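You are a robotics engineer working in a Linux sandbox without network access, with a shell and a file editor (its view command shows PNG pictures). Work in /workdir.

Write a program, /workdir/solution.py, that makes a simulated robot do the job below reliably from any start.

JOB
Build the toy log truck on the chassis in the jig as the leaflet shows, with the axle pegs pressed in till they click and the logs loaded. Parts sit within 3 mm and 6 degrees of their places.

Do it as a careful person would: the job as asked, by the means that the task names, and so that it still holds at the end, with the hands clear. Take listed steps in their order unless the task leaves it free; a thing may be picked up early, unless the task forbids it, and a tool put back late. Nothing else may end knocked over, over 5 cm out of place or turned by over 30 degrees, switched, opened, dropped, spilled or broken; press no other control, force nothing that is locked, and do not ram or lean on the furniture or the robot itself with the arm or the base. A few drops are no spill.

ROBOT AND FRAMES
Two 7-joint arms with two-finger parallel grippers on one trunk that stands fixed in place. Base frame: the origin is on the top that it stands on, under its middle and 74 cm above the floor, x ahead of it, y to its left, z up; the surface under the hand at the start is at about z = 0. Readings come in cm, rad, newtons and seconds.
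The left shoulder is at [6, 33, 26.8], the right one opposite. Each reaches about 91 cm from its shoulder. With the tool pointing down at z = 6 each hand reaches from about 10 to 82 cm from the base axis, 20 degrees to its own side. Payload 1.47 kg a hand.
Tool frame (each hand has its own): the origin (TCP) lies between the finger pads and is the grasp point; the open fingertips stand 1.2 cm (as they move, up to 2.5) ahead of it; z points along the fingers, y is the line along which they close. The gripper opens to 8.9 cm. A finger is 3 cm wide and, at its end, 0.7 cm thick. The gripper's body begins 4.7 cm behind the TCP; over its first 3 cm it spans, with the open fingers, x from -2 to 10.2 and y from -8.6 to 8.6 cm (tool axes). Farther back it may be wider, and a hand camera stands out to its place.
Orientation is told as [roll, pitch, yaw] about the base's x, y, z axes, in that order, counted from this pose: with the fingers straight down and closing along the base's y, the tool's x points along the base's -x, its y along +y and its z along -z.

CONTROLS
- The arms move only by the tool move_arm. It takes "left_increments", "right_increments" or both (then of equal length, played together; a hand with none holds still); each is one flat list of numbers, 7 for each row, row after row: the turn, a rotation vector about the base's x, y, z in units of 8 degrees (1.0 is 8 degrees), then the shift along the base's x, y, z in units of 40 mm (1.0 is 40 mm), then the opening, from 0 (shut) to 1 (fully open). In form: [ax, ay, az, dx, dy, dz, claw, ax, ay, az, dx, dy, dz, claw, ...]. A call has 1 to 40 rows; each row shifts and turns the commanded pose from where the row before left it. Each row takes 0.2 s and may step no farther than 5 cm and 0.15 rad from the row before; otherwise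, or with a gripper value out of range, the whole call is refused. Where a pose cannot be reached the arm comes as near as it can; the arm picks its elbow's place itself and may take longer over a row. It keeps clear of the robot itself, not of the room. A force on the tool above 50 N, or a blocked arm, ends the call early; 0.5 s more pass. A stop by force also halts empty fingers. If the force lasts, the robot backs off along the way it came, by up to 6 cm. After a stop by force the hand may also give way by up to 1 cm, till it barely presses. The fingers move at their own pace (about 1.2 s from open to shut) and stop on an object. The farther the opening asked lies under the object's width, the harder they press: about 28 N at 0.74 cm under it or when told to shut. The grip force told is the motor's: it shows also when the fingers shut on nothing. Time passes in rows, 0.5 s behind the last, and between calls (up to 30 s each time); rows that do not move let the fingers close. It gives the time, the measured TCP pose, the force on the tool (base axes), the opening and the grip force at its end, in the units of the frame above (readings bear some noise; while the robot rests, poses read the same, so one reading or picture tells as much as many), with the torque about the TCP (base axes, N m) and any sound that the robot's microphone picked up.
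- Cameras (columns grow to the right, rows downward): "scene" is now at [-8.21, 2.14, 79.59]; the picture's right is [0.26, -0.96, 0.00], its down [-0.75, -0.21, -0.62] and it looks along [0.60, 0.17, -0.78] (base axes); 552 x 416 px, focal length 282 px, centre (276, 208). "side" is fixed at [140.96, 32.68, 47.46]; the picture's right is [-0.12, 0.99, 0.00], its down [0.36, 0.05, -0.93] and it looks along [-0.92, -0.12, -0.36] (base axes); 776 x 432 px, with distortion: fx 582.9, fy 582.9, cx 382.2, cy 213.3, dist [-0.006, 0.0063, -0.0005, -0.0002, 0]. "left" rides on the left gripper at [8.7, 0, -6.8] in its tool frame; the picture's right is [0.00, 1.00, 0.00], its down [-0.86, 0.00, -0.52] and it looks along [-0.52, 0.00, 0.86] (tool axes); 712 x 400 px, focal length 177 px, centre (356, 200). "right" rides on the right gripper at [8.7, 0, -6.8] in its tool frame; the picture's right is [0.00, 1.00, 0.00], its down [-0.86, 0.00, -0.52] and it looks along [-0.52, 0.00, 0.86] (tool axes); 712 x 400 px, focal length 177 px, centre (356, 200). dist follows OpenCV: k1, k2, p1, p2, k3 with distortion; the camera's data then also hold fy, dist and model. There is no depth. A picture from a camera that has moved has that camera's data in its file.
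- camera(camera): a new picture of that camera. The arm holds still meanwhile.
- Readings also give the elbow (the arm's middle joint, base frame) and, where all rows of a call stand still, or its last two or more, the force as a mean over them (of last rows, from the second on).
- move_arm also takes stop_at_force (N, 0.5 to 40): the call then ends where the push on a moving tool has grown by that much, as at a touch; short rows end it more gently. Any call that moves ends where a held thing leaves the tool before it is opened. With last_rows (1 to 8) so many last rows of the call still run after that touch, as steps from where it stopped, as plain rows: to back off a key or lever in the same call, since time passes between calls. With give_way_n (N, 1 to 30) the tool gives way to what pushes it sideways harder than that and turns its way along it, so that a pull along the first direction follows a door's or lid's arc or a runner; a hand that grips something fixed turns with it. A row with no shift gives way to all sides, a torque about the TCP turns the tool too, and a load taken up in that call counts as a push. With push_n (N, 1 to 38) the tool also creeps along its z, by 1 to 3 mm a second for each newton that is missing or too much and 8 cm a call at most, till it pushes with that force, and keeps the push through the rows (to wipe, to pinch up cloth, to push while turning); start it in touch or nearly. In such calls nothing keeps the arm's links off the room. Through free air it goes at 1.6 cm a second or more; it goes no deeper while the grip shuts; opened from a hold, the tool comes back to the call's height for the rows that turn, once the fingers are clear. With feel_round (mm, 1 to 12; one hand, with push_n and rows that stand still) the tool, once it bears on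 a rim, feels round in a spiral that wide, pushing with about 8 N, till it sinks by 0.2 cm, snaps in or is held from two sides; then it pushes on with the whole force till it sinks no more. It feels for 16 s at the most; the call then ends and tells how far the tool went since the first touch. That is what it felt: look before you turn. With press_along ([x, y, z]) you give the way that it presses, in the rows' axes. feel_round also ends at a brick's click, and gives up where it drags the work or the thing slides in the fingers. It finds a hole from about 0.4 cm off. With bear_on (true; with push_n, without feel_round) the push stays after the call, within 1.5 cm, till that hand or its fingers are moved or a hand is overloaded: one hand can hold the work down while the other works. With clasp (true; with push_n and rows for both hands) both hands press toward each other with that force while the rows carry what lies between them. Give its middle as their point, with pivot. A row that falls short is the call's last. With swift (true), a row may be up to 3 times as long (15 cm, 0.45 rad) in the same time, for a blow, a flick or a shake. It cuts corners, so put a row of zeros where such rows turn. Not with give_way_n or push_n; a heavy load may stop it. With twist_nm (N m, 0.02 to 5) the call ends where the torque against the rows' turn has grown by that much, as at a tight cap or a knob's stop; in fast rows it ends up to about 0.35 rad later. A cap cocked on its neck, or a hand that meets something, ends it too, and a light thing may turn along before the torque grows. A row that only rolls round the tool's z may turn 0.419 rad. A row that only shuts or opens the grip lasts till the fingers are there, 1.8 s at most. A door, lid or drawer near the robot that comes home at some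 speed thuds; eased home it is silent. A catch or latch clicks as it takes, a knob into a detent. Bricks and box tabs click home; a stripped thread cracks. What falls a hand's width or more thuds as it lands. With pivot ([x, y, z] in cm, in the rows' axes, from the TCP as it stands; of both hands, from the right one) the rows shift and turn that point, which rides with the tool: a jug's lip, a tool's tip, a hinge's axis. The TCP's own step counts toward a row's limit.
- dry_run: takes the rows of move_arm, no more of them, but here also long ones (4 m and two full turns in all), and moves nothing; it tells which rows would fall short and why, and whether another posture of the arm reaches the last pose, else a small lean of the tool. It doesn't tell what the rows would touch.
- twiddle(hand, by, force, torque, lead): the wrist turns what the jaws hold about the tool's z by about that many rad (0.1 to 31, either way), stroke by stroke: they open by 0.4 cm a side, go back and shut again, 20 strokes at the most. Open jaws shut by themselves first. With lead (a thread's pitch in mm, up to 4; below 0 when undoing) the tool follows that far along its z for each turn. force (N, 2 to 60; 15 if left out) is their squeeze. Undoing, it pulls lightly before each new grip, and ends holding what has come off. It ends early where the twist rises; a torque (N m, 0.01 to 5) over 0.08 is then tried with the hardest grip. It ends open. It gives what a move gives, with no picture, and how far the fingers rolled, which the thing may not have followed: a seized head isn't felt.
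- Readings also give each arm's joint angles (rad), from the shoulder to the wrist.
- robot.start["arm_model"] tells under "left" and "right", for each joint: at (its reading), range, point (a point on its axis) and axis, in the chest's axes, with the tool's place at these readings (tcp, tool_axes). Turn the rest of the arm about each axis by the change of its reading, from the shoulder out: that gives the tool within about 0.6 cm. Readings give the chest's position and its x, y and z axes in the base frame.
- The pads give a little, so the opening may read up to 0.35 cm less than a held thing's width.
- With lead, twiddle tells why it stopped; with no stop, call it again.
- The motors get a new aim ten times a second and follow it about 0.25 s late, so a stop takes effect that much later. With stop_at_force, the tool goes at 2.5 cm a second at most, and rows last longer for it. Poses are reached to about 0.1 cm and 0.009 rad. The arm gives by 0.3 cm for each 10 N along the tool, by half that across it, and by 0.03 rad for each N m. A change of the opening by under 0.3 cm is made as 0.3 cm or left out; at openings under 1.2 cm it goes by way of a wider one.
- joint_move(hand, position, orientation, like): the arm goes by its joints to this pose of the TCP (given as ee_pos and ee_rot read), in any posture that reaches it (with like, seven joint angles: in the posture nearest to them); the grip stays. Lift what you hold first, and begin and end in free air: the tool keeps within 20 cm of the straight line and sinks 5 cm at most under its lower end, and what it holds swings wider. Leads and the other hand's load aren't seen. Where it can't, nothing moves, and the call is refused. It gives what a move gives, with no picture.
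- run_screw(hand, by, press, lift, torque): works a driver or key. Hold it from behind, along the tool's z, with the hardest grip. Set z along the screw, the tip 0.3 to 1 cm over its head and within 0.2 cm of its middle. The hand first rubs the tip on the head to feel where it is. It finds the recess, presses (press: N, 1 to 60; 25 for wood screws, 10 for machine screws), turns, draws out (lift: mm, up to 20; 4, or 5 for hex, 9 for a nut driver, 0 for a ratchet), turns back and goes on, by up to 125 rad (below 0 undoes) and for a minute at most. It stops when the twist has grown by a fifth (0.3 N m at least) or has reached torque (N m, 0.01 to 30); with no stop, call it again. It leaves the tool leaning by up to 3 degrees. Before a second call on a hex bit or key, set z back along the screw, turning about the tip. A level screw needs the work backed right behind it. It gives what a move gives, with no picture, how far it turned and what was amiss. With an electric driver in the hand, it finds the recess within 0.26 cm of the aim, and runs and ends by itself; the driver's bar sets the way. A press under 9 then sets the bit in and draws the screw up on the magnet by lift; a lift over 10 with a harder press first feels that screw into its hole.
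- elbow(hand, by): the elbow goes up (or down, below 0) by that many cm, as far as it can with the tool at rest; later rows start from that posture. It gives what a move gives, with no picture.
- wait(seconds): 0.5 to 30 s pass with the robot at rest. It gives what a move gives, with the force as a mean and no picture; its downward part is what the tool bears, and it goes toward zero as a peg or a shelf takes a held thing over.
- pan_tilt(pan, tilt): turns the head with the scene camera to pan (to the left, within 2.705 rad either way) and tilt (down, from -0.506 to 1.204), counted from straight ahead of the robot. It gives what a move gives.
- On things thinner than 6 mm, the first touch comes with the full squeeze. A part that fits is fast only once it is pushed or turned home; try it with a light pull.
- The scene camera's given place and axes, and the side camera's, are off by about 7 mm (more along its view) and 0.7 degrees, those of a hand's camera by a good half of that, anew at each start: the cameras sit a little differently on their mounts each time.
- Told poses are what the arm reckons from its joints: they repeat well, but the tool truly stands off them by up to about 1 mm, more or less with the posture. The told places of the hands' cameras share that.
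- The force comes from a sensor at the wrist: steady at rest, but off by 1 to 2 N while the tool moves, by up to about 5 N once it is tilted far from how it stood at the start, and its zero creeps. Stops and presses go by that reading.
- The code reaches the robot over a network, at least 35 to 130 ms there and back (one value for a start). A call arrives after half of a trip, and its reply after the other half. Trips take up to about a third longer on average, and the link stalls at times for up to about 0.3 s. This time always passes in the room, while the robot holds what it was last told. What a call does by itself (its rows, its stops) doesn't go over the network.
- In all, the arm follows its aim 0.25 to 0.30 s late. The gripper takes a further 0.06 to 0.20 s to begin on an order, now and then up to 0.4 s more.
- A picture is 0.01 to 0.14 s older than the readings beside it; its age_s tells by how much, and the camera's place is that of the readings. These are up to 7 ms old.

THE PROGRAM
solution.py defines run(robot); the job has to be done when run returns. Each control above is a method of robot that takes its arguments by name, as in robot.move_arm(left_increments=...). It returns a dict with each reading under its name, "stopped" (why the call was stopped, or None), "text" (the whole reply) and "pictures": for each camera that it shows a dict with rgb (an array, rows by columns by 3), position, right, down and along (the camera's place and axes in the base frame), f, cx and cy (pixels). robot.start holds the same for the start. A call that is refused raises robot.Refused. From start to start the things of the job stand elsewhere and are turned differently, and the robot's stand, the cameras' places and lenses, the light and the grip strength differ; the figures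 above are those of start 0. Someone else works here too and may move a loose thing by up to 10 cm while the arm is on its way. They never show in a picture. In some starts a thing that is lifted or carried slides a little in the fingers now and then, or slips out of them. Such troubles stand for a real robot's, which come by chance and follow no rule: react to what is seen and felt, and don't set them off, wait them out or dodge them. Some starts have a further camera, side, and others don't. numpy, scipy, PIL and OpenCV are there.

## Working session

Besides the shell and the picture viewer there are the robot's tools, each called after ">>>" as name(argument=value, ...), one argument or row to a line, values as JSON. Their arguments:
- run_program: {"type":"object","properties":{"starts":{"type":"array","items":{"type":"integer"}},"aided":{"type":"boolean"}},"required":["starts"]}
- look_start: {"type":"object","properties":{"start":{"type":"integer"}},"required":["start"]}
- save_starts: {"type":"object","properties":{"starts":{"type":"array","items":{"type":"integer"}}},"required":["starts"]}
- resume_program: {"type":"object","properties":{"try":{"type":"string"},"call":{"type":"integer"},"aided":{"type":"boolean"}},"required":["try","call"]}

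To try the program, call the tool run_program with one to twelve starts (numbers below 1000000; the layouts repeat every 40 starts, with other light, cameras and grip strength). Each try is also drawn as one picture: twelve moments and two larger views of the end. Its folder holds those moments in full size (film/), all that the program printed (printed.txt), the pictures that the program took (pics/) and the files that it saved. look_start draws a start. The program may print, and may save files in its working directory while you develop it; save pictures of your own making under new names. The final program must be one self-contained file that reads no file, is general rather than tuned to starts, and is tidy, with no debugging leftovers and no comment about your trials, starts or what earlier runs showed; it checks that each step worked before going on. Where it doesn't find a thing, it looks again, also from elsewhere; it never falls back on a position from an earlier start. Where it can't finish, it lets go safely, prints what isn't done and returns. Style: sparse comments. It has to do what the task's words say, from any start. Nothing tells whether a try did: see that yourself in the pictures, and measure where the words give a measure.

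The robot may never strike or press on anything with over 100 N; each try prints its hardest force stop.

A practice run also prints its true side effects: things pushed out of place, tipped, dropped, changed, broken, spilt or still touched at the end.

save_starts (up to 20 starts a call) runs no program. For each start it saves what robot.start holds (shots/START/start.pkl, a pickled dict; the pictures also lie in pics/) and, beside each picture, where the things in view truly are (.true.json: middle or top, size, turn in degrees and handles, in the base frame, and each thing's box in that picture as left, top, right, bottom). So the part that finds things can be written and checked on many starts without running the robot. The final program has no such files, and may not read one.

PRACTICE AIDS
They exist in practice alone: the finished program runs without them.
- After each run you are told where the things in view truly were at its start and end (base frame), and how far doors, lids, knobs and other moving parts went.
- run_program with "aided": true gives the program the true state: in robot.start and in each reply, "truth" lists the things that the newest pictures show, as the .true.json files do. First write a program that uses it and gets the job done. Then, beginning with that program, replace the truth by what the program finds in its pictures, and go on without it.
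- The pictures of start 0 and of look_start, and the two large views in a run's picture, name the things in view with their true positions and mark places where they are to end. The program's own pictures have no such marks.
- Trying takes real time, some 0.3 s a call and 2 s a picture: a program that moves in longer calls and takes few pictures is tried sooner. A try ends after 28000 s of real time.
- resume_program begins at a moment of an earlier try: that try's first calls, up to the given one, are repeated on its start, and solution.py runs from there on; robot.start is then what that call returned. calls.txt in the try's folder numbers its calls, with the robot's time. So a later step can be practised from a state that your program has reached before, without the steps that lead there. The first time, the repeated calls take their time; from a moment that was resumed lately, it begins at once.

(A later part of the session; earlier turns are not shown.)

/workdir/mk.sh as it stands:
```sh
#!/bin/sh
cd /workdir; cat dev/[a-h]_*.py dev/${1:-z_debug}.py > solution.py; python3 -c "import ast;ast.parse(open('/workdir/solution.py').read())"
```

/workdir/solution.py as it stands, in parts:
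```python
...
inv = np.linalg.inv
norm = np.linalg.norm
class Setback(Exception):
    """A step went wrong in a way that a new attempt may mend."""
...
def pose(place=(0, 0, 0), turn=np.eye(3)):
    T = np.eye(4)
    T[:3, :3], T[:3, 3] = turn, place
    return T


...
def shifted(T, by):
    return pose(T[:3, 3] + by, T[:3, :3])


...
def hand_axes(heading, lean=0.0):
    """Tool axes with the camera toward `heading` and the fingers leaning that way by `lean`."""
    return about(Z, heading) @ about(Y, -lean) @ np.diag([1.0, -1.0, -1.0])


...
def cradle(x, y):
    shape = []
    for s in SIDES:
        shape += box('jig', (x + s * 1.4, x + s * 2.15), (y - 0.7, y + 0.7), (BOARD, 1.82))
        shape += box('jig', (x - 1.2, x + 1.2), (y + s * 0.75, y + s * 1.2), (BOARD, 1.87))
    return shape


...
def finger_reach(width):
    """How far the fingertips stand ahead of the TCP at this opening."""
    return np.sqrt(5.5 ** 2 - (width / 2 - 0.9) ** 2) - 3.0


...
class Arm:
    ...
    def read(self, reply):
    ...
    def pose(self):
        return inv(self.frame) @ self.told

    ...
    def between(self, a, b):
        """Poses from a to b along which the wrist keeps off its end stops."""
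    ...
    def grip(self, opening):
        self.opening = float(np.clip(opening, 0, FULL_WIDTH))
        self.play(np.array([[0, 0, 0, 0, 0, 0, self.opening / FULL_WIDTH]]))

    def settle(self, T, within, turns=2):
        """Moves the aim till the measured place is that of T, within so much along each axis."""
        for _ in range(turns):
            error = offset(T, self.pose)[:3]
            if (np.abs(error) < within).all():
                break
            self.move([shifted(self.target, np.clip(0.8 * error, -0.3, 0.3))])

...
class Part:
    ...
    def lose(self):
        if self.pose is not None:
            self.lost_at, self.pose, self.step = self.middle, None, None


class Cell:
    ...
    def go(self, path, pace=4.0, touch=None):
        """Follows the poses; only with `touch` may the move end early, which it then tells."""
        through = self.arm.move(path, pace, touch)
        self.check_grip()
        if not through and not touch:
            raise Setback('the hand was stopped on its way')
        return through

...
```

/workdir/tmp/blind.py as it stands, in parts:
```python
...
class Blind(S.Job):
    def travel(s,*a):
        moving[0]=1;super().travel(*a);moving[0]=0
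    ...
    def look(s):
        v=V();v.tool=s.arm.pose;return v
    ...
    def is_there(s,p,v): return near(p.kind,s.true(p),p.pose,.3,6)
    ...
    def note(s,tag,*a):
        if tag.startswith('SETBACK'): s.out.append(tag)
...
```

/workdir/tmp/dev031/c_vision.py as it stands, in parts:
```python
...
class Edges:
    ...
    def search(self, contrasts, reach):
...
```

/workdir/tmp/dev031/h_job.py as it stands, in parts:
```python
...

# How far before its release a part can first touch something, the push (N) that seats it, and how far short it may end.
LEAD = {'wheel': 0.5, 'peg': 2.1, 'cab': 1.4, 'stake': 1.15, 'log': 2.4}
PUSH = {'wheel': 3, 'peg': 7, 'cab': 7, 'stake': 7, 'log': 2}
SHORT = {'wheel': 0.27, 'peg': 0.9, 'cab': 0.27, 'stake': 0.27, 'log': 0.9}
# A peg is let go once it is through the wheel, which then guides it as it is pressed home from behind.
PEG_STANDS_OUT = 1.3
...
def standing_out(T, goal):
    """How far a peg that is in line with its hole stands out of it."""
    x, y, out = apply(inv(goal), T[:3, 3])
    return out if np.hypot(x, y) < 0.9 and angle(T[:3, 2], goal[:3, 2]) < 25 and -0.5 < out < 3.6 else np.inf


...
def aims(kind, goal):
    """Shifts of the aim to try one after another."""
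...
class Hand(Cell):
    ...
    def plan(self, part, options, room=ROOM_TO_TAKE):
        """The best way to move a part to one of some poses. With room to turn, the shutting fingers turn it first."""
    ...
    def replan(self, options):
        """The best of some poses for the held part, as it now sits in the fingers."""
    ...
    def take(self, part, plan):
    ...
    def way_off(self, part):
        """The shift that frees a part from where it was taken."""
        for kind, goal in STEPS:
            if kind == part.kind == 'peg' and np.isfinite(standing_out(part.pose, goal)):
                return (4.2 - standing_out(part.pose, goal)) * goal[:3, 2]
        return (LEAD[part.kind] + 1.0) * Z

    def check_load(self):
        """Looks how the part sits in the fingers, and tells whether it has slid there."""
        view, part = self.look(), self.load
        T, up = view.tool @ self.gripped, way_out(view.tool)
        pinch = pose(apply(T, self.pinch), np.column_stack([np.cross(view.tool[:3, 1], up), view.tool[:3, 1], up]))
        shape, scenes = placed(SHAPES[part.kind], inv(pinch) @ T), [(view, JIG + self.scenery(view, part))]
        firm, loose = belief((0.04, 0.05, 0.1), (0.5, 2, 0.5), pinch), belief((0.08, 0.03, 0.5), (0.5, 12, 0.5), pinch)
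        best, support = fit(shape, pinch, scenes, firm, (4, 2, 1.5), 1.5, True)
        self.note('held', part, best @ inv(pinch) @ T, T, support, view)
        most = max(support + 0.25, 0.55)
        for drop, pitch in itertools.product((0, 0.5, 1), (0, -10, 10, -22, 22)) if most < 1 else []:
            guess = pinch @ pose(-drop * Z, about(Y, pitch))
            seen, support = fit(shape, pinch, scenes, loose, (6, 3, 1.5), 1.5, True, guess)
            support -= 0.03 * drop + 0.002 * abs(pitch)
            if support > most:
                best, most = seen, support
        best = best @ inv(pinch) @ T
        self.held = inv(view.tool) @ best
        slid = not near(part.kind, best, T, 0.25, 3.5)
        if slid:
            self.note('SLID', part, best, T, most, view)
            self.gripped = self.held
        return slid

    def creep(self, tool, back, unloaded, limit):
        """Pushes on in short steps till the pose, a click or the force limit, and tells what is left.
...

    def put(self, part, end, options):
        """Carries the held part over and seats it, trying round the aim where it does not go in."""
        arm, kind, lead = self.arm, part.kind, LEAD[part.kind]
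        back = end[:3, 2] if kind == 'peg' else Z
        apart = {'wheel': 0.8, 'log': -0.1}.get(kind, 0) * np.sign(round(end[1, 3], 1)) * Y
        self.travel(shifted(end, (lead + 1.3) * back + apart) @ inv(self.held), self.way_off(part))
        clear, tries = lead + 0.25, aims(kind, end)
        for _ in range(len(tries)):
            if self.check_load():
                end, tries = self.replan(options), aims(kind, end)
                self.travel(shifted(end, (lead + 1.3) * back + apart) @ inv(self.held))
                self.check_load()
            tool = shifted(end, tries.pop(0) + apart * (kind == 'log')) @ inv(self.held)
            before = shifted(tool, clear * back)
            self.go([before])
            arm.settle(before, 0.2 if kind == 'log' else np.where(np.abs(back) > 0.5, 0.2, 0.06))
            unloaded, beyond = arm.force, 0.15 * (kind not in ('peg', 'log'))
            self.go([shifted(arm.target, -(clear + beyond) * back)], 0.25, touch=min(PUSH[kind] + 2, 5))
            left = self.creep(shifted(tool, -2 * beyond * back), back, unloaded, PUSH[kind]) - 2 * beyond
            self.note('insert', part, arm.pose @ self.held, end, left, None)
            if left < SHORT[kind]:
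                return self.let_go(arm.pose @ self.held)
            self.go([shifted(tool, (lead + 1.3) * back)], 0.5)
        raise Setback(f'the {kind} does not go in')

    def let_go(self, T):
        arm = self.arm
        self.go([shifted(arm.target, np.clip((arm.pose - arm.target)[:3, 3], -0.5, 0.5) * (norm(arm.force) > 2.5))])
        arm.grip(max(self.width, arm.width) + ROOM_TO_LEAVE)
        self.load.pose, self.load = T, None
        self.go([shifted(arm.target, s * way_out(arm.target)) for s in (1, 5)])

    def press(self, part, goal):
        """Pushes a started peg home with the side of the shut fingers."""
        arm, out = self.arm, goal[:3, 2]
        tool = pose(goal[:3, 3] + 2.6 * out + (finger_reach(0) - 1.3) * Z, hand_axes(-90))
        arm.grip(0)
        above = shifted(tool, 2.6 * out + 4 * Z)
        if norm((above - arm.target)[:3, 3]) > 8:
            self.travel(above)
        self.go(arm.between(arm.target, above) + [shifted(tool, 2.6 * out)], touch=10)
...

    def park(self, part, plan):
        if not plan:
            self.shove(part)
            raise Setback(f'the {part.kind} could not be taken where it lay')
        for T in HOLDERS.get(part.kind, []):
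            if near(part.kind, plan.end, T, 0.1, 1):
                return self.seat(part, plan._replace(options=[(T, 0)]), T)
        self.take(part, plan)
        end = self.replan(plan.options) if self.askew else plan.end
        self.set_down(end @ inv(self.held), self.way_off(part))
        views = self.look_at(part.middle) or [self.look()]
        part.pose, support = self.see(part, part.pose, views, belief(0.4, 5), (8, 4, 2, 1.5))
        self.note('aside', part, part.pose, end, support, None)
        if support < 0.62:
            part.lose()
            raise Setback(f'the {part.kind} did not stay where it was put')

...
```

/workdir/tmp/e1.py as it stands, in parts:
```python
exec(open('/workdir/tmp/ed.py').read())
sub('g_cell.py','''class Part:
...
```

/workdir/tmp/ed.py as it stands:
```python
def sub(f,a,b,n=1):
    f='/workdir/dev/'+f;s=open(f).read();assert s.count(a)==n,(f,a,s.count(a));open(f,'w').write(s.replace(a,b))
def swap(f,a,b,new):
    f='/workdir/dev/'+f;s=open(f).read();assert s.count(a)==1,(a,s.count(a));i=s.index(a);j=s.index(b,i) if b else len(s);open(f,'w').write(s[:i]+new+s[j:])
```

```bash
cd /workdir && cat dev/b_model.py dev/f_plan.py; cat tmp/exp_tail.py; cat tmp/ev.sh
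```

```text
# ---------------------------------------------------------------- shapes of the kit

PAINT = {'table': (165, 168, 178), 'floor': (118, 102, 78), 'board': (78, 102, 130), 'jig': (112, 140, 168),
         'chassis': (205, 138, 100), 'hole': (28, 18, 14), 'wheel': (92, 66, 54),
         'peg': (222, 210, 188), 'stake': (182, 76, 56), 'log': (186, 160, 128),
         'cab': (208, 190, 160), 'paper': (245, 245, 242), 'finger': (30, 30, 32), 'hand': (190, 190, 195)}
PAINTS = list(PAINT)


def box(paint, xs, ys, zs):
    low, high = np.sort([xs, ys, zs], axis=1).T
    return [(False, pose((low + high) / 2), (high - low) / 2, PAINTS.index(paint))]


def turned(paint, outline, at=np.eye(4)):
    """A turned part along z; the outline is a list of (height, radius)."""
    return [(True, at @ pose(Z * (z0 + z1) / 2), np.array([r0, r1, (z1 - z0) / 2]), PAINTS.index(paint))
            for (z0, r0), (z1, r1) in zip(outline, outline[1:]) if z1 > z0]


def spot(paint, radius, place, facing):
    return turned(paint, [(-0.01, radius), (0.01, radius)], along(place, facing))


def along(place, axis):
    axis = unit(axis)
    return pose(place, turn_onto(Z, axis) if axis[2] > -0.999 else about(X, 180))


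def placed(shape, T):
    return [(round_, T @ own, size, paint) for round_, own, size, paint in shape]


def cradle(x, y):
    shape = []
    for s in SIDES:
        shape += box('jig', (x + s * 1.4, x + s * 2.15), (y - 0.7, y + 0.7), (BOARD, 1.82))
        shape += box('jig', (x - 1.2, x + 1.2), (y + s * 0.75, y + s * 1.2), (BOARD, 1.87))
    return shape


def chassis():
    shape = box('chassis', (-10.5, 10.5), (-3.8, 3.8), (3.0, DECK))
    shape += box('chassis', (-10.0, 0.0), (-0.14, 0.14), (DECK, DECK + 0.68))
    for x in (4.2, 8.2):
        shape += turned('peg', [(DECK, 0.33), (6.38, 0.33), (6.55, 0.18)], pose((x, 0, 0)))
    for x, s in itertools.product((-9, -1), SIDES):
        shape += spot('hole', 0.395, (x, 3 * s, DECK), Z)
    return shape


def landmarks():
    shape = chassis() + box('board', (-19.5, 14.47), (-34.97, 34.97), (0, BOARD))
    return shape + box('jig', (-7.0, 1.5), (-32.48, -23.98), (BOARD, 2.7))


def fittings():
    shape = []
    for s in SIDES:
        shape += box('jig', (-3.2, 3.2), (3.82 * s, 4.36 * s), (BOARD, 3.55))
        shape += box('jig', (10.52 * s, 11.4 * s), (-2.0, 2.0), (BOARD, 3.55))
        for x in (6.5, 11.5):
            shape += box('jig', (x - 0.85, x + 0.85), (15.8 * s, 18.6 * s), (BOARD, 3.18))
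        for x, y in ((AXLES[0], 4.6), (AXLES[1], 4.6), (-8, 18), (0, 18)):
            shape += cradle(x, y * s)
    return shape


def cab_shape():
    shape = box('cab', (-3.9, 3.9), (-2.5, 2.5), (0, 2.6)) + box('cab', (-3.9, 0.3), (-2.5, 2.5), (2.6, 5.8))
    for s in SIDES:
        shape += spot('hole', 1.09, (-1.8, 2.5 * s, 4.0), Y) + spot('stake', 0.52, (3.9, 1.4 * s, 1.5), X)
    return shape


# The jig's frame: origin on the bench under the chassis's middle, x toward the cab's end.
BOARD, DECK, AXLE, BENCH_EDGE = 1.4, 5.2, 3.9, 21.4
SIDES, AXLES = (-1, 1), (-6.2, 6.6)
LANDMARKS, FITTINGS = landmarks(), fittings()
JIG = LANDMARKS + FITTINGS

# Round parts have their axis along z; a peg's and a stake's origin is at its shoulder.
SHAPES = {
    'wheel': turned('wheel', [(-0.7, 2.29), (-0.5, 2.49), (0.5, 2.49), (0.7, 2.29)])
    + spot('hole', 0.37, 0.7 * Z, Z) + spot('hole', 0.37, -0.7 * Z, Z),
    'peg': turned('peg', [(-3.4, 0.18), (-3.23, 0.335), (0, 0.335), (0, 0.73), (0.87, 0.73), (1.1, 0.5)]),
    'stake': turned('stake', [(-1.1, 0.18), (-0.93, 0.335), (0, 0.335), (0, 0.59), (4.03, 0.59), (4.3, 0.4)]),
    'log': turned('log', [(-5.7, 0.97), (-5.57, 1.09), (5.57, 1.09), (5.7, 0.97)]),
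    'cab': cab_shape()}
BULK = {'wheel': 0.8, 'peg': 0.4, 'stake': 0.45, 'log': 0.8, 'cab': 1.5}
PLAY = {'wheel': 0.3, 'peg': 0.3, 'stake': 0.3, 'log': 0.5, 'cab': 0.3}
HOLDERS = {
    'wheel': [along((x, 18 * s, AXLE), s * Y) for s in SIDES for x in (-8, 0)],
    'peg': [along((x, 19 * s, 3.21), s * Y) for s in SIDES for x in (6.5, 11.5)],
    'stake': [pose((x, y, 2.7)) for y in (-25.5, -31) for x in (0, -5.5)],
    'log': [along((x, y, 2.5), X) for x, y in ((-6.95, 25.4), (-6.95, 30.9), (7.52, 28.4))]}
STEPS = ([('wheel', along((AXLES[axle], 4.6 * s, AXLE), s * Y)) for axle, s in ((1, -1), (1, 1), (0, 1), (0, -1))]
         + [('peg', along((x, 5.35 * s, AXLE), s * Y)) for s in SIDES for x in AXLES]
         + [('cab', pose((6.2, 0, DECK)))]
         + [('stake', pose((x, 3 * s, DECK))) for s in SIDES[::-1] for x in (-1, -9)]
         + [('log', along((-5, y, z), X)) for y, z in ((-1.27, 6.3), (1.27, 6.3), (0, 8.1))])


def near(kind, a, b, distance, degrees):
    """Whether two poses of a part agree so closely, apart from turns that don't show."""
    tilt = np.degrees(norm(offset(a, b)[3:])) if kind == 'cab' else angle(a[:3, 2], b[:3, 2])
    if kind in ('wheel', 'log'):
        tilt = min(tilt, 180 - tilt)
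    return norm((a - b)[:3, 3]) < distance and tilt < degrees


def in_holder(kind, T):
    return any(near(kind, T, holder, 0.4, 5) for holder in HOLDERS.get(kind, []))


def finger_reach(width):
    """How far the fingertips stand ahead of the TCP at this opening."""
    return np.sqrt(5.5 ** 2 - (width / 2 - 0.9) ** 2) - 3.0


def gripper(width):
    tip = finger_reach(width)
    shape = box('hand', (-2.0, 2.0), (-4.5, 4.5), (-7.7, -4.7))
    for s in SIDES:
        for wide, inner, outer, back, front in ((1.5, 0, 0.7, 4.2, 0), (1.5, 0.7, 1.3, 4.2, 2.0),
                                                (1.7, 0.3, 2.0, 5.5, 3.7), (1.7, 1.0, 3.4, 7.0, 5.2),
                                                (1.7, 2.0, 4.2, 10.5, 6.6)):
            shape += box('finger', (-wide, wide), s * (width / 2 + np.array([inner, outer])),
                         (tip - back, tip - front))
    return shape


WRIST = (box('hand', (-3.8, 3.8), (-5.2, 5.2), (-15, -7.7)) + box('hand', (-4.5, 4.5), (-4.5, 4.5), (-29, -15))
         + box('hand', (6.0, 10.2), (-2.3, 2.3), (-10, -5.2)))



# ---------------------------------------------------------------- planning

# Where a part may be pinched: point, closing direction, width, and how little that is liked.
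PINCHES = {'wheel': [((0, 0, 0), Y, 4.98, 0), ((1.7, 0, 0), Z, 1.4, 7)],
           'peg': [((0, 0, 0.45), Y, 1.46, 0), ((0, 0, -1.7), Y, 0.67, 5), ((0, 0, -1.15), Z, 4.5, 7)],
           'stake': [((0, 0, 3.1), Y, 1.18, 0), ((0, 0, 2.0), Y, 1.18, 1), ((0, 0, 0.8), Y, 1.18, 4),
                     ((0, 0, 1.6), Z, 5.4, 7)],
           'log': [((0, 0, s), Y, 2.18, abs(s) + 0.5 * s * s * (abs(s) > 2)) for s in (0, -1.5, 1.5, -3.2, 3.2)],
           'cab': [((-1.3, 0, 3.2), Y, 5.0, 0), ((-1.8, 0, 4.4), Y, 5.0, 0.5), ((1.5, 0, 1.5), Y, 5.0, 1.5),
                   ((-1.8, 0, 4.3), X, 4.2, 0.7), ((0, 0, 1.4), X, 7.8, 3),
                   ((-3.0, 0, 4.6), Y, 5.0, 3), ((-0.6, 0, 4.6), Y, 5.0, 2), ((2.9, 0, 1.7), Y, 5.0, 4),
                   ((-1.8, 1.5, 4.7), X, 4.2, 2.5), ((-1.8, -1.5, 4.7), X, 4.2, 2.5)]}
ROOM_TO_TAKE, ROOM_TO_TURN, ROOM_TO_LEAVE, LEAST_ROOM = 1.6, 3.8, 0.8, 0.6


def surface(solids, spacing):
    points = []
    for round_, T, size, _ in solids:
        def spread(half):
            return np.linspace(-half, half, int(2 * half / spacing) + 2)
        if round_:
            turns = np.linspace(0, 2 * np.pi, int(7 * size[:2].max() / spacing) + 6, endpoint=False)
            own = [(r * np.cos(a), r * np.sin(a), z) for z in spread(size[2]) for a in turns
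                   for r in [np.interp(z, (-size[2], size[2]), size[:2])]]
        else:
            own = np.array(list(itertools.product(*map(spread, size))))
            own = own[(np.abs(own) > size - 1e-6).any(1)]
        points.append(apply(T, own))
    return np.vstack(points)


@functools.lru_cache(None)
def hand_points(width):
    """Groups of points on the hand, fingertips first, each with the room that it needs."""
    shape = gripper(width)
    tips = [s for s in shape if s[2][0] < 1.6]
    return [(surface(tips, 0.45), 0.08), (surface([s for s in shape if s[2][0] > 1.6], 1.1), 0.4),
            (surface(WRIST, 1.8), 1.0)]


@functools.lru_cache(None)
def part_points(kind):
    return surface(SHAPES[kind], 0.8)


class Room:
    """Solids to keep clear of."""

    def __init__(self, solids):
        self.round = np.array([s[0] for s in solids])
        self.turn, self.centre = np.array([s[1][:3, :3] for s in solids]), np.array([s[1][:3, 3] for s in solids])
        self.size = np.array([[*[size[:2].max()] * 2, size[2]] if round_ else size for round_, _, size, _ in solids])
        self.span = (np.abs(self.turn) @ self.size[..., None])[..., 0]

    def gaps(self, points, limit=2.5, bench=True):
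        near = ((self.centre + self.span + limit > points.min(0))
                & (self.centre - self.span - limit < points.max(0))).all(1)
        gaps = np.minimum(points[:, 2], limit) if bench else np.full(len(points), float(limit))
        for round_, turn, centre, size in zip(self.round[near], self.turn[near], self.centre[near], self.size[near]):
            x, y, z = np.abs(turn.T @ (points - centre).T)
            out = (np.hypot(x, y) - size[0], z - size[2]) if round_ else (x - size[0], y - size[1], z - size[2])
            gaps = np.minimum(gaps, np.sqrt(sum(np.maximum(o, 0) ** 2 for o in out)) + np.minimum(np.max(out, 0), 0))
        return gaps

    def spare(self, groups, path, enough=0.3):
        """The least room left over when groups of points go through some poses."""
        least = enough
        for points, need in groups:
            for T in path:
                least = min(least, self.gaps(apply(T, points), need + enough).min() - need)
                if least < 0:
                    return least
        return least


@functools.lru_cache(None)
def grips(kind):
    """Tool poses in the part's frame, with their widths, pinched points and costs."""
    found, deepest = [], 0.9 if kind == 'log' else 1.15
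    for (point, closing, width, cost), pitch, side, across, depth in itertools.product(
            PINCHES[kind], range(0, 360 if kind == 'cab' else 181, 15), SIDES,
            (0, -0.6, 0.6, -0.95, 0.95, -1.2, 1.2), (0.35, 0.45, 0.75, deepest)):
        if closing[2] and pitch or depth < 0.4 and width > 0.8 and not closing[2]:
            continue
        y, z = side * closing, -X if closing[2] else about(closing, pitch) @ -Z
        x = np.cross(y, z)
        G = pose(point - across * x - (finger_reach(width) - depth) * z, np.column_stack([x, y, z]))
        shallow = 15 * (deepest - depth) if kind == 'log' else 2 * (deepest - depth) ** 2
        found.append((G, width, point, cost + across ** 2 + shallow))
    return tuple(map(np.array, zip(*found)))


def alike(kind, T):
    """Poses in which a part looks as it does at T."""
    if kind == 'cab':
        return [T]
    axis = T[:3, 2]
    x = square_to(axis, Z if abs(axis[2]) < 0.9 else X)
    T = pose(T[:3, 3], np.column_stack([x, np.cross(axis, x), axis]))
    flips = (0, 180) if kind in ('wheel', 'log') else (0,)
    return [T @ pose(turn=about(X, flip) @ about(Z, roll)) for flip in flips for roll in range(0, 360, 15)]


def way_out(tool):
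    """Upward, between the planes of the finger pads."""
    return square_to(tool[:3, 1], Z)


def awkwardness(arm, tools):
    stretch, bend, twist = arm.strain(tools)
    lean = np.degrees(np.arccos(np.clip(-tools[..., 2, 2], -1, 1)))
    roll = np.degrees(np.arcsin(np.abs(tools[..., 2, 1]).clip(0, 1)))
    strains = (lean / 30, roll / 25, np.abs(twist) / 2, (stretch - 0.9) / 0.04, (0.32 - stretch) / 0.06,
               (0.4 - bend) / 0.2)
    possible = (lean < 68) & (roll < 40) & (np.abs(twist) < 2.7) & (bend > 0)
    possible &= (stretch > 0.215) & (stretch < arm.longest)
    for T in arm.dead_ends:
        possible &= norm((tools - T)[..., :3, :] / (0.25, 0.25, 0.25, 4), axis=(-2, -1)) > 1
    return np.where(possible, sum(np.maximum(s, 0) ** 2 for s in strains), np.inf)


class Station:
    """The tool poses that the grips lead to at the poses where a part is taken or left."""

    def __init__(self, arm, kind, options, held, widths, solids, room, lying=None):
        self.kind, self.held, self.widths, self.room, self.lying = kind, held, widths, room, lying
        self.poses, extra = map(np.array, zip(*[(S, cost) for T, cost in options for S in alike(kind, T)]))
        self.others = Room(solids)
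        self.cost = np.full((len(held), len(self.poses)), np.inf, np.float32)
        self.checked = np.zeros(self.cost.shape, bool)
        corners = [np.column_stack([np.full(len(held), x), side * (widths / 2 + 0.7), finger_reach(widths)])
                   for x, side in itertools.product((-1.5, 1.5), SIDES)]
        for batch in np.array_split(np.arange(len(self.poses)), len(self.poses) // 50 + 1):
            g, k = np.nonzero(held[:, :3, 2] @ self.poses[batch, 2, :3].T < -0.35)
            k = batch[k]
            for corner in corners:
                if len(g):
                    tips = np.einsum('nij,nj->ni', held[:, :3, :3], corner) + held[:, :3, 3]
                    tips = np.einsum('nij,nj->ni', self.poses[k, :3, :3], tips[g]) + self.poses[k, :3, 3]
                    clear = self.others.gaps(tips, 0.1) > 0.08
                    g, k = g[clear], k[clear]
            self.cost[g, k] = awkwardness(arm, self.poses[k] @ held[g]) + extra[k]

    def check(self, g, k):
        tool, width = self.poses[k] @ self.held[g], self.widths[g]
        wide = hand_points(min(width + self.room, FULL_WIDTH))
        path = [shifted(tool, s * way_out(tool)) for s in (0, 0.8, 2, 4)]
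        spare = self.others.spare(hand_points(width)[:1], path[:1])
        if spare >= 0:
            spare = min(spare, self.others.spare(wide, path))
        own = placed(SHAPES[self.kind], self.poses[k] if self.lying is None else self.lying)
        if spare >= 0 and len(self.held) > 1 and Room(own).spare(wide, path[:3], 0.0) < 0:
            spare = -1
        self.checked[g, k] = True
        self.cost[g, k] += np.inf if spare < 0 else 5 * (0.3 - spare)


def cheapest(stations, costs, patience=2500, limit=np.inf):
    """The least cost of a grip that is clear at all stations, that grip, and the pose chosen at each."""
    total = costs + sum(s.cost.min(1) for s in stations)
    for _ in range(patience):
        g = total.argmin()
        if total[g] >= limit:
            break
        chosen = [s.cost[g].argmin() for s in stations]
        open_ = [(s, k) for s, k in zip(stations, chosen) if not s.checked[g, k]]
        if not open_:
            return total[g], g, chosen
        open_[-1][0].check(g, open_[-1][1])
        total[g] = costs[g] + sum(s.cost[g].min() for s in stations)
    return None
def setup(robot):
    r=Logger(robot);r.start=dict(robot.start)
    if not r.start.get('pictures') or 'right' not in r.start['pictures']:
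        r.start['pictures']={n:robot.camera(camera=n)['pictures'][n] for n in ('scene','left','right')}
    job=Debug(r);job.jig=job.arm.frame=pose((54.1,28.62,-.06),rot(np.radians((-.04,.06,44.9))));job.arm.read(r.start)
    for p,(k,T) in zip([p for p in job.parts if p.kind=='wheel'],STEPS): p.pose=T
    return r,job
def tell(job,tag):
    a=job.arm;s=f'{tag} tool {a.pose[:3,3]} F {a.force.round(1)}'
    for t in job.robot.camera(camera='left')['truth']:
        c=apply(inv(job.jig),t['centre']) if 'centre' in t else None
        if c is not None and abs(c[0]+6.2)<3 and 3<c[1]<12 and ('peg' in t['name'] or 'wheel' in t['name']): s+=f" | {t['name'][-5:]} {c} t{t['tilt']}"
    print(s)
def run(robot):
    r,job=setup(robot);arm=job.arm;goal=STEPS[6][1]
    peg=[p for p in job.parts if p.kind=='peg'][2];job.load=peg;job.width=1.46;arm.opening=.56
    job.held=inv(arm.pose)@shifted(goal,2.07*Y)
    tell(job,'start')
    if MODE==1:
        arm.move([shifted(arm.pose,0.05*Y)]);tell(job,'eased')
        arm.grip(2.26);job.load=None;tell(job,'open')
        job.go([shifted(arm.target,s*Z) for s in (1,5)]);tell(job,'up')
        go=job.go
        def go2(*a,**k):
            x=go(*a,**k);tell(job,'  go');return x
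        job.go=go2
        try: job.press(peg,goal)
        except Setback as e: print(e)
    else:
        tool=shifted(arm.pose,-.77*Y)
        for rise in (.15,.3):
            left=(arm.pose-tool)[1,3]
            job.go([shifted(tool,(left+.15)*Y+rise*Z)],.5);tell(job,'raised')
            left=job.creep(shifted(tool,rise*Z),Y,np.zeros(3),7);tell(job,f'left {left:.2f}')
            if left<.3: break
        job.let_go(arm.pose@job.held);tell(job,'let go')
        try: job.press(peg,goal)
        except Setback as e: print(e)
        tell(job,'end')
#!/bin/sh
# events of a batch: tmp/ev.sh 008
for d in /workdir/runs/$1_start*; do echo "== $(basename $d) inserts: $(grep ' insert ' $d/notes.txt | sed 's/.* insert \(.\)[a-z]* .*\] \([-0-9.]*\) F.*/\1\2/' | awk '{v=substr($0,2)+0; if (v>=0.27) printf "%s ",$0}') $(grep real $d/notes.txt | cut -c1-22)"
grep -E "SLID|SETBACK|STOP|REFUSED|slid|Traceback|Error|TEXT|found|aside" $d/notes.txt | grep -v "heard: snap" | grep -vE "${2:-zzzz}" | sed 's/ jig \[.*//; s/  */ /g; s/(the readings.*//' | cut -c1-130 | awk '{k=$3$4$5$6$7; if (k!=p) print; p=k}' | head -${3:-14}; done
```

```bash
cd /workdir && cp fin/solution.py solution.py && md5sum solution.py && cat > /tmp/e.py <<'EOF'
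exec(open('/workdir/tmp/ed.py').read())
f='h_job.py'
sub(f,'''# How far before its release a part can first touch something, the push (N) that seats it, and how far short it may end.
LEAD = {'wheel': 0.5, 'peg': 2.1, 'cab': 1.4, 'stake': 1.15, 'log': 2.4}
PUSH = {'wheel': 3, 'peg': 7, 'cab': 7, 'stake': 7, 'log': 2}
SHORT = {'wheel': 0.27, 'peg': 0.9, 'cab': 0.27, 'stake': 0.27, 'log': 0.9}
''','''# How far before its release a part can first touch something, the push (N) that seats it, and how far short it may end.
LEAD = {'wheel': 0.5, 'peg': 2.1, 'cab': 1.4, 'stake': 1.15, 'log': 2.4}
PUSH = {'wheel': 3, 'peg': 7, 'cab': 7, 'stake': 7, 'log': 2}
SHORT = {'wheel': 0.27, 'peg': 0.27, 'cab': 0.27, 'stake': 0.27, 'log': 0.9}
''')
sub(f,"most = max(support + 0.25, 0.55)","most = max(support + (0.18 if part.kind == 'wheel' else 0.05), 0.55)")
swap(f,"    def put(self, part, end, options):","    def let_go(self, T):",'''    def put(self, part, end, options):
        """Carries the held part over and seats it, trying round the aim where it does not go in."""
        arm, kind, lead = self.arm, part.kind, LEAD[part.kind]
        back, in_view = (end[:3, 2], lead + 2.5) if kind == 'peg' else (Z, lead + 1.3)
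        apart = {'wheel': 0.8, 'log': -0.1}.get(kind, 0) * np.sign(round(end[1, 3], 1)) * Y
        self.travel(shifted(end, in_view * back + apart) @ inv(self.held), self.way_off(part))
        clear, tries = lead + 0.25, aims(kind, end)
        for _ in range(len(tries)):
            if self.check_load():
                end, tries = self.replan(options), aims(kind, end)
                self.travel(shifted(end, in_view * back + apart) @ inv(self.held))
                self.check_load()
            aim = shifted(end, tries.pop(0) + apart * (kind == 'log'))
            tool = aim @ inv(self.held)
            before = shifted(tool, clear * back)
            self.go([before])
            arm.settle(before, 0.2 if kind == 'log' else np.where(np.abs(back) > 0.5, 0.2, 0.06))
            unloaded, beyond = arm.force, 0.15 * (kind not in ('peg', 'log'))
            self.go([shifted(arm.target, -(clear + beyond) * back)], 0.25, touch=min(PUSH[kind] + 2, 5))
            left = self.creep(shifted(tool, -2 * beyond * back), back, unloaded, PUSH[kind]) - 2 * beyond
            self.note('insert', part, arm.pose @ self.held, end, left, None)
            if left < SHORT[kind]:
                return self.let_go(arm.pose @ self.held)
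            if kind == 'peg' and left < lead - 0.4:
                return self.work_in(part, aim, unloaded)
            self.go([shifted(tool, in_view * back)], 0.5)
        raise Setback(f'the {kind} does not go in')

    def work_in(self, part, end, unloaded):
        """Eases on a peg that has entered its wheel. Drawn out again, it could drag the wheel from its cradle."""
        arm, back = self.arm, end[:3, 2]
        left = (arm.pose @ self.held - end)[:3, 3] @ back
        for nudge in (Z, -Z, X, -X, 2 * Z, 0 * Z):
            tool = shifted(end, 0.15 * nudge) @ inv(self.held)
            self.go([shifted(tool, (left + 0.2) * back)], 0.5)
            left = self.creep(tool, back, unloaded, PUSH['peg'])
            self.note('worked', part, arm.pose @ self.held, end, left, None)
            if left < SHORT['peg']:
                break
        self.let_go(arm.pose @ self.held)
        if left > 0.9:
            part.lose()
            raise Setback('the peg binds in its wheel')

''')
swap(f,"    def press(self, part, goal):","    def park(self, part, plan):",'''    def push_home(self, tool, out):
        """Pushes against a peg's head, and tells whether it clicked."""
        arm, unloaded = self.arm, self.arm.force
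        started = shifted(tool, (PEG_STANDS_OUT + 0.1) * out)
        self.go([started], 0.3, touch=5)
        for _ in range(6 if self.creep(started, out, unloaded, 8) < 0.3 else 0):
            left = self.creep(shifted(tool, -0.6 * out), out, unloaded, 15)
            if arm.clicked or left < 0.5 or (arm.force - unloaded) @ out > 20:
                break
            self.go([shifted(arm.target, -0.15 * out)])
        clicked = arm.clicked
        if clicked:
            self.go([shifted(arm.target, -0.15 * out)])
        return clicked

    def press(self, part, goal):
        """Presses a started peg home with the side of the shut fingers."""
        arm, out = self.arm, goal[:3, 2]
        tool = pose(goal[:3, 3] + 2.6 * out + (finger_reach(0) - 1.3) * Z, hand_axes(-90))
        behind = shifted(tool, 3.4 * out)
        above = shifted(behind, 4 * Z)
        arm.grip(0)
        if norm((above - arm.target)[:3, 3]) > 8:
            self.travel(above)
        self.go(arm.between(arm.target, above) + [behind], touch=10)
        part.locked = norm((arm.pose - behind)[:3, 3]) < 0.5 and self.push_home(tool, out)
        self.note('pressed', part, arm.pose, tool, part.locked, None)
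        self.go([shifted(arm.pose, 0.6 * out)], 0.5)
        self.go([shifted(arm.target, 0.5 * out + 5 * Z)])
        arm.grip(4.0)
        if not part.locked:
            part.lose()
            self.jolted = True
            raise Setback('the peg did not click')

    def seat(self, part, plan, goal):
        """Puts a part in at a goal, presses it home if it is a peg, and looks whether it sits there."""
        if plan:
            self.take(part, plan)
            if part.kind == 'peg' and standing_out(part.pose, plan.end) < LEAD['peg']:
                self.work_in(part, plan.end, self.arm.force)
            else:
                self.put(part, plan.end, plan.options)
        if part.kind == 'peg':
            self.press(part, goal)
        part.pose = goal
        if not self.is_there(part, [self.look()]):
            part.lose()
            raise Setback(f'the {part.kind} does not sit in its place')

''')
EOF
python3 /tmp/e.py && cat tmp/blind.py && ls runs | tail -30
```

```text
4875761c745fd163f56f1a9fe6b27416  solution.py
"""picture-free run of the job logic: python3 tmp/blind.py LAYOUTS"""
import sys,io,contextlib,time;sys.path.insert(0,'/workdir/tmp')
from fake import *
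class V: support=1
moving=[0]
class Blind(S.Job):
    def travel(s,*a):
        moving[0]=1;super().travel(*a);moving[0]=0
    def lowered(s,path,*a): return path if os.environ.get('HIGH') else super().lowered(path,*a)
    def find_board(s): return None
    def survey(s,p):
        s.jig=s.arm.frame=s.robot.J;s.surveyed=True;s.arm.swing(pose((2,4,33),hand_axes(-90,25)));s.out=[];return s.overview()
    def look(s):
        v=V();v.tool=s.arm.pose;return v
    def true(s,part): return inv(s.jig)@s.robot.parts[s.parts.index(part)][1]
    def see(s,part,T,*a,**k):
        L=s.true(part)
        if part.kind!='cab': L=pose(L[:3,3],turn_onto(T[:3,2],L[:3,2]*np.sign(L[:3,2]@T[:3,2]))@T[:3,:3])
        return L,1
    def check_load(s): return False
    def is_there(s,p,v): return near(p.kind,s.true(p),p.pose,.3,6)
    def find(s,part,views):
        part.pose=s.true(part);n=len(s.look_at(part.middle));s.out+=[f'views{n}']*(n<3);return True
    def take(s,part,plan):
        start,grip,width=part.pose,plan.approach,plan.width;T=start@grip;st,bd,tw=s.arm.strain(T)
        if part.kind=='cab': s.out.append(f'cab@{len(STEPS)-len(s.missing())}(c{plan.cost:.0f}{"A"*(plan.room>2)} l{angle(T[:3,2],-Z):.0f} s{st:.2f})')
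        s.out+=[f'{part.kind}{plan.cost:.0f}']*int(part.kind!='cab' and plan.cost>9)
        if os.environ.get('V'): print(part.kind,start[:3,3].round(1),f'c{plan.cost:.1f} head {np.degrees(np.arctan2(T[1,0],T[0,0])):.0f} lean {np.degrees(np.arcsin(T[2,0])):.0f} st {st:.2f} bd {bd:.2f} tw {tw:.1f} ->',plan.end[:3,3].round(1),plan.end[:3,0].round(1),np.round(s.arm.strain(plan.end@plan.grip),2),file=sys.stderr)
        super().take(part,plan)
    def shove(s,part):
        n=s.parts.index(part);old=part.middle;super().shove(part)
        if part.pose is None: s.robot.parts[n][1]=shifted(s.robot.parts[n][1],s.jig[:3,:3]@(part.lost_at-old));s.out.append(f'shove{(part.lost_at-old).round(1)}')
    def note(s,tag,*a):
        if tag.startswith('SETBACK'): s.out.append(tag)
for i in map(int,sys.argv[1:]):
    hits={};low={};last=[np.eye(4)]
    def hook(f):
        T=inv(f.J)@f.T['left']
        if T[2,3]>22 or not job.surveyed: return
        st,bd,tw=job.arm.strain(T)
        if st>.99 or abs(tw)>2.9 or st<.215 or bd<-.05: hits.setdefault(f'strain{job.missing()[0]}',f'{st:.2f},{bd:.2f},{tw:.1f},{T[:3,3].round()}')
        if f.w['left']<.1: return
        if f.held:
            P=inv(f.J)@f.held[0][1];pts=apply(P,part_points(f.held[0][0]));low.setdefault(f.held[0][0],[]).append(pts[:,2].min()-BOARD if moving[0] else np.nan)
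            if moving[0] and Room(JIG+[x for p in f.parts if p is not f.held[0] for x in placed(SHAPES[p[0]],inv(f.J)@p[1])]).gaps(pts).min()<.3 and pts[:,2].min()>3.5 and norm(P[:2,3]-last[0][:2,3])>.3: hits.setdefault(f'load{job.missing()[0]}',f'{P[:3,3].round(1)}')
            last[0]=P
        others=[p for p in f.parts if not(f.held and p is f.held[0]) and norm(p[1][:3,3]-f.T['left'][:3,3])>(8 if p[0]=='cab' and job.missing()[:1]==[8] else 5)]
        room=Room(JIG+[x for k,P in others for x in placed(SHAPES[k],inv(f.J)@P)])
        if room.spare([(p,-.05) for p,_ in hand_points(round(f.w['left'],1))],[T],0)<0: hits.setdefault(f'hit{(job.missing()+[16])[0]}',f'{T[:3,3].round(1)},{f.w["left"]:.1f}')
    f=Fake(i,hook);job=Blind(f);t=time.time()
    with contextlib.redirect_stdout(io.StringIO()): job.build();job.finish()
    print(i,job.missing(),f'{f.t:.0f}s',*[f'{k[0]}{np.nanmean(v):.1f}/{np.nanmax(v):.0f}' for k,v in low.items()],*job.out,*[k+':'+v for k,v in hits.items()],flush=True)
025_start233
025_start234
025_start235
026_start229
027_start229
028_start229
029_start229
030_start187
030_start192
030_start203
030_start209
030_start220
030_start229
031_start236
031_start237
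031_start238
031_start239
031_start240
031_start241
031_start242
031_start243
031_start244
031_start245
031_start246
031_start247
032_start245
033_start245
034_start245
035_start245
036_start245
```

```bash
cd /workdir && grep -h " pressed " runs/02[345]_start*/notes.txt runs/016_start*/notes.txt | awk '{print $0}' | sed 's/.*F \[//; s/\].*//' | awk '{v=$2<0?-$2:$2; print int(v)}' | sort -n | uniq -c; sed -n '/TAKE peg/,/pressed/p' runs/024_start221/notes.txt | cut -c1-150 | head -40
```

```text
      5 7
     64 8
     44 9
     18 10
      8 11
      1 12
[190 278s] TAKE peg [  6.5  -19.     3.21] px -1.20 depth 1.15 head -90 lean 15 roll 0 st 0.86 bend 0.69 tw 44 cost 2.3 w 1.46 room 1.6
[193 283s] pick peg [-0.04 -0.01 -0.01] [ 1.4  0.  -0.8] 0.95 jig [-0.03  0.02 -0.04] 0.90
[198 291s] held peg [0.04 0.01 0.07] [ 0.9 -0.  -0.2] 0.98 jig [ 0.05  0.07 -0.06] 0.95
[200 295s] creep peg [ 0.02 -0.53  0.08] [ 0.  -0.2  0.1] -2.05 F [1.  2.  1.6] w 1.44
[201 296s] creep peg [-0.02 -0.49  0.06] [ 0.  -0.2 -0.2] 1.06 F [ 0.8 -1.1  2.3] w 1.44
[202 297s] creep peg [-0.01 -0.25  0.03] [ 0.  -0.2 -0. ] 2.90 F [ 0.3 -3.   2. ] w 1.44
[203 297s] creep peg [-0.03 -0.14 -0.02] [-0.1 -0.2 -0. ] 3.25 F [ 0.6 -3.3  2.1] w 1.44
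[204 298s] creep peg [-0.01 -0.05 -0.01] [ 0.1  0.  -0.1] 4.24 F [-0.7 -4.3  1.1] w 1.44
[204 298s] insert peg [-0.01 -0.05 -0.01] [ 0.1  0.  -0.1] 0.05 F [-0.7 -4.3  1.1] w 1.44
[210 308s] creep - [-0.01 -0.11 -0.07] [-0.1  0.2 -0. ] -0.07 F [ 0.2 -0.1  0.4] w 0.0
[211 309s] creep - [ 0.01  0.03 -0.08] [-0.1  0.2 -0. ] 1.84 F [ 0.1 -2.   0.2] w 0.0
[211 309s] creep - [ 0.01 -1.97 -0.08] [-0.1  0.2 -0. ] 1.84 F [ 0.1 -2.   0.2] w 0.0
[212 310s] creep - [-0.   -1.91  0.16] [-0.2  0.2 -0.1] 6.01 F [ 0.5 -6.2 -0.9] w 0.0
[213 310s] creep - [-0.02 -1.84  0.1 ] [-0.4  0.2 -0.2] 8.41 F [ 0.3 -8.6 -0.6] w 0.0
[214 311s] creep - [-0.05 -1.75  0.14] [-0.6  0.1 -0.2] 11.10 F [  0.4 -11.2  -0.3] w 0.0
[215 312s] creep - [-0.01 -1.69  0.08] [-0.6  0.1 -0.3] 13.44 F [  0.5 -13.6  -0. ] w 0.0
[216 313s] creep - [-0.   -1.32 -0.05] [-0.2  0.2 -0.1] 7.92 F [ 0.1 -8.1  1.2] w 0.0
[217 313s] creep - [ 0.05 -1.05 -0.05] [-0.2  0.2 -0.1] 7.84 F [-0.5 -8.   0.5] w 0.0
[218 314s] creep - [-0.   -0.73 -0.02] [-0.2  0.2 -0.1] 8.06 F [-0.3 -8.2  0.2] w 0.0
[219 315s] TEXT move_arm heard: snap
[219 315s] creep - [ 0.01 -0.49 -0.02] [-0.2  0.2 -0.1] 8.06 F [-0.3 -8.2  0.4] w 0.0
[220 316s] pressed peg [-0.02  0.22 -0.01] [-0.2  0.2 -0.1] 1.00 F [-0.  -8.8  0.3] w 0.0
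[224 319s] TAKE peg [ 11.5  -19.     3.21] px -1.20 depth 1.15 head -90 lean 15 roll 0 st 0.91 bend 0.80 tw 46 cost 2.4 w 1.46 room 1.6
[227 324s] pick peg [-0.05 -0.03 -0.04] [ 1.3 -0.  -0.6] 1.00 jig [-0.04  0.03 -0.  ] 0.89
[233 333s] held peg [ 0.   -0.    0.02] [ 0.6 -0.   0.1] 0.98 jig [ 0.    0.01 -0.03] 0.85
[235 336s] creep peg [-0.03 -0.57 -0.05] [0.2 0.1 0. ] -3.19 F [-1.1  2.9  1.7] w 1.44
[236 337s] creep peg [ 0.   -0.48 -0.01] [-0.1 -0.  -0.2] 1.13 F [ 0.6 -1.4 -0.1] w 1.44
[237 338s] creep peg [ 0.05 -0.27 -0.  ] [-0.1 -0.  -0.2] 2.55 F [ 0.8 -2.8  0.1] w 1.44
[238 339s] creep peg [ 0.03 -0.12  0.02] [-0.2 -0.1 -0.3] 2.62 F [ 1.9 -2.9 -0.4] w 1.44
[239 340s] creep peg [ 0.02 -0.06  0.09] [-0.3 -0.2 -0.2] 4.53 F [ 1.7 -4.8 -0.2] w 1.44
[240 340s] creep peg [ 0.01 -0.02  0.07] [-0.1 -0.1 -0.4] 5.80 F [ 1.8 -6.1 -0. ] w 1.44
[240 340s] insert peg [ 0.02 -0.02  0.06] [-0.1 -0.1 -0.4] 0.02 F [ 1.8 -6.1 -0. ] w 1.44
[246 350s] creep - [ 0.07 -0.1   0.07] [-0.2  0.1 -0.1] 0.14 F [ 0.2 -0.2  0.3] w 0.0
[247 351s] creep - [ 0.03  0.03 -0.05] [-0.3  0.1 -0.2] 2.12 F [ 0.3 -2.2  0.4] w 0.0
[247 351s] creep - [ 0.03 -1.97 -0.05] [-0.3  0.1 -0.2] 2.12 F [ 0.3 -2.2  0.4] w 0.0
[248 351s] creep - [-0.09 -1.92  0.05] [-0.6  0.1 -0.3] 6.51 F [ 0.9 -6.6  0.3] w 0.0
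[249 352s] creep - [-0.05 -1.87  0.08] [-0.8  0.1 -0.4] 8.91 F [ 0.7 -9.   0.3] w 0.0
[250 353s] creep - [-0.08 -1.78  0.1 ] [-0.9  0.1 -0.4] 10.89 F [  0.9 -11.    0.3] w 0.0
[251 354s] creep - [-0.03 -1.72  0.1 ] [-1.   0.  -0.6] 12.37 F [  0.7 -12.4  -0.3] w 0.0
[252 354s] creep - [-0.03 -1.68  0.09] [-1.1  0.  -0.6] 13.72 F [  0.9 -13.8  -0.1] w 0.0
```

```bash
cd /workdir && python3 - <<'EOF'
import glob,re,numpy as np
mx=[]
for f in sorted(glob.glob('runs/0[123]*_start*/notes.txt')):
    m=0
    for l in open(f):
        if ' creep - ' in l:
            m=max(m,float(re.search(r'\] (-?[\d.]+) F',l).group(1)))
        if ' pressed ' in l:
            ok=re.search(r'\] (-?[\d.]+) F',l).group(1)
            mx.append((m,ok,f));m=0
a=np.array([m for m,ok,f in mx if ok=='1.00']);print(len(a),np.percentile(a,[0,10,50,90,99,100]))
print([(m,f[5:17]) for m,ok,f in mx if ok!='1.00' or m>17])
EOF
export OMP_NUM_THREADS=1 OPENBLAS_NUM_THREADS=1; head -30 tmp/fake.py; (time python3 tmp/blind.py 0 14 25 > /tmp/b1.txt 2>&1 &  python3 tmp/blind.py 3 20 36 > /tmp/b2.txt 2>&1; wait); cat /tmp/b1.txt /tmp/b2.txt
```

```text
301 [ 8.06 12.23 13.29 14.57 17.26 18.81]
[(18.3, '010_start121'), (22.14, '015_start33/'), (18.46, '016_start198'), (18.81, '019_start50/'), (15.77, '030_start187'), (17.26, '036_start245')]
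"""kinematic stand-in robot: python3 tmp/fake.py LAYOUT"""
import sys,os,pickle
sys.path.insert(0,'/workdir/tmp');import truth
import importlib.util
spec=importlib.util.spec_from_file_location('sol','/workdir/solution.py');S=importlib.util.module_from_spec(spec);spec.loader.exec_module(S)
globals().update({k:v for k,v in vars(S).items() if not k.startswith('__')})
NOM=pose((8.64,0,-6.86),Rotation.from_matrix(np.array([[0,-.8557,-.5174],[1,0,0],[0,-.5174,.8557]])).as_matrix())
def cab_pose(i):
    t=[t for t in truth.things(i) if 'cab' in t['name']][0]
    d=np.array(t['centre'])-truth.origin(i)-4*truth.U;out=truth.U if d@truth.U-14.5>-(d@truth.V)-35 else -truth.V
    R=about(np.cross(Z,out),t['tilt'])@about(Z,t['yaw']-90)
    return pose(np.array(t['centre'])-2.9*R[:,2],R),t
class Fake:
    class Refused(Exception): pass
    def __init__(s,i,hook=None):
        s.start=pickle.load(open(f'/workdir/shots/{i}/start.pkl','rb'));s.hook=hook;s.heard=None;s.n=0
        s.J=pose(truth.origin(i)+4*truth.U,about(Z,45));s.t=0
        s.T={h:pose(s.start[h+'_ee_pos'],Rotation.from_euler('xyz',s.start[h+'_ee_rot']).as_matrix()@DOWN) for h in('left','right')}
        s.w={'left':8.87,'right':8.87};s.held=None;s.f=0
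        s.parts=[[k,s.J@T] for k in HOLDERS for T in HOLDERS[k]]+[['cab',cab_pose(i)[0]]]
        s.M=pose((.3,.14,-.5),rot([.006,0,.006]));s.start['truth']=truth.things(i)
    def reply(s,stop=None):
        r={'stopped':stop,'text':'','t':s.t,'heard':s.heard};s.heard=None
        for h,T in s.T.items():
            r.update({h+'_ee_pos':T[:3,3].round(2).tolist(),h+'_ee_rot':Rotation.from_matrix(T[:3,:3]@DOWN).as_euler('xyz').round(3).tolist(),h+'_force':[0,0,0],h+'_joint angles':[0,0,0,1,0,1,0],h+'_width':s.w[h],h+'_grasp_force':28 if s.held else 0})
        return r
    def wait(s,seconds): s.t+=seconds;return s.reply()
    def dry_run(s,**k): return {'text':'fake'}
    def pan_tilt(s,**k): return s.reply()
    def joint_move(s,hand,position,orientation,like=None):
0 [] 509s w3.6/6 p4.2/7 c4.4/7 s3.6/7 l5.6/10 cab@5(c5 l16 s0.96) cab@8(c3 l15 s0.91) log10
14 [] 526s w4.4/7 c4.5/7 p4.2/7 s3.6/6 l5.4/10 cab@3(c1 l0 s0.80) cab@8(c2 l15 s0.79) log11
25 [] 466s w3.8/7 p4.1/7 c4.8/7 s3.6/6 l5.4/10 cab@8(c3 l15 s0.93) log11
3 [] 468s w3.2/6 p4.6/7 c4.7/6 s3.8/7 l5.6/10 cab@8(c9 l30 s0.97)
20 [] 480s w3.0/3 p4.2/7 c4.3/7 s3.7/6 l5.7/10 cab@8(c11 l29 s0.96) log11
36 [] 526s c5.0/6 w3.9/7 p4.2/7 s3.8/7 l7.4/17 cab@0(c2 l0 s0.86) cab@8(c2 l0 s0.87) log12
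real	0m19.936s
user	0m19.513s
sys	0m0.156s
```

```bash
cd /workdir && export OMP_NUM_THREADS=1 OPENBLAS_NUM_THREADS=1; ./mk.sh && (python3 tmp/blind.py 0 1 2 3 4 5 6 7 8 9 11 12 13 14 15 16 17 18 19 > /tmp/b1.txt 2>&1 &  python3 tmp/blind.py 20 21 22 23 25 26 27 28 29 30 31 32 33 34 35 36 37 38 39 > /tmp/b2.txt 2>&1; wait); cat /tmp/b1.txt /tmp/b2.txt | sed 's/ [wpcsl][0-9.]*\/[0-9]*//g' | cut -c1-170
```

```text
0 [] 512s cab@5(c5 l16 s0.96) cab@8(c3 l15 s0.91) log10
1 [] 468s cab@8(c4 l15 s0.96) log10
2 [] 473s cab@8(c12 l33 s0.98) log10
3 [] 470s cab@8(c9 l30 s0.97)
4 [] 502s cab@3(c3 l0 s0.92) cab@8(c1 l0 s0.41) log10
5 [] 473s cab@8(c6 l32 s0.94)
6 [] 535s cab@7(c3 l15 s0.93) cab@8(c2 l15 s0.89) log10
7 [] 461s cab@8(c0 l0 s0.80)
8 [] 472s cab@8(c2 l15 s0.91) log10
9 [] 475s cab@8(c6 l30 s0.96) log10
11 [] 503s cab@3(c2 l15 s0.75) cab@8(c1 l15 s0.41) log10
12 [] 460s cab@8(c2 l15 s0.90)
13 [] 496s cab@3(c1 l0 s0.67) cab@8(c2 l15 s0.71)
14 [] 528s cab@3(c1 l0 s0.80) cab@8(c2 l15 s0.79) log11
15 [] 473s cab@8(c1 l0 s0.94) log10
16 [] 481s cab@8(c7 l30 s0.96) log10
17 [] 507s cab@4(c3 l15 s0.95) cab@8(c3 l15 s0.91) log10 hit4:[-12.7 -28.6   6.4],5.0
18 [] 510s cab@0(c1 l0 s0.91) cab@8(c2 l15 s0.43) log10
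19 [] 512s cab@3(c2 l0 s0.91) cab@8(c2 l15 s0.76) log10
20 [] 482s cab@8(c11 l29 s0.96) log11
21 [] 498s cab@8(c18A l41 s0.96) cab@8(c0 l0 s0.59) hit8:[5.5 8.  9.2],5.0
22 [] 508s cab@8(c16A l45 s0.96) cab@8(c0 l0 s0.49) log10
23 [] 497s cab@8(c21A l36 s0.98) cab@8(c0 l0 s0.59)
25 [] 468s cab@8(c3 l15 s0.93) log11
26 [] 473s cab@8(c8 l45 s0.94) log10
27 [] 500s cab@8(c18A l46 s0.95) cab@8(c0 l0 s0.78) log11
28 [] 508s cab@8(c15A l45 s0.97) cab@8(c0 l0 s0.49) log10
29 [] 467s cab@8(c1 l15 s0.84)
30 [] 487s cab@8(c16A l33 s0.96) cab@8(c0 l0 s0.59)
31 [] 518s cab@5(c1 l0 s0.88) cab@8(c2 l15 s0.43) log10
32 [] 509s cab@0(c2 l0 s0.87) cab@8(c2 l15 s0.76) log10
33 [] 466s cab@8(c2 l15 s0.80)
34 [] 506s cab@8(c14A l35 s0.97) cab@8(c1 l0 s0.72)
35 [] 464s cab@8(c3 l30 s0.93)
36 [] 528s cab@0(c2 l0 s0.86) cab@8(c2 l0 s0.87) log12
37 [] 472s cab@8(c2 l20 s0.91) log10
38 [] 506s cab@3(c1 l0 s0.75) cab@8(c2 l15 s0.76) log10
39 [] 497s cab@0(c1 l0 s0.74) cab@8(c2 l0 s0.35)
```

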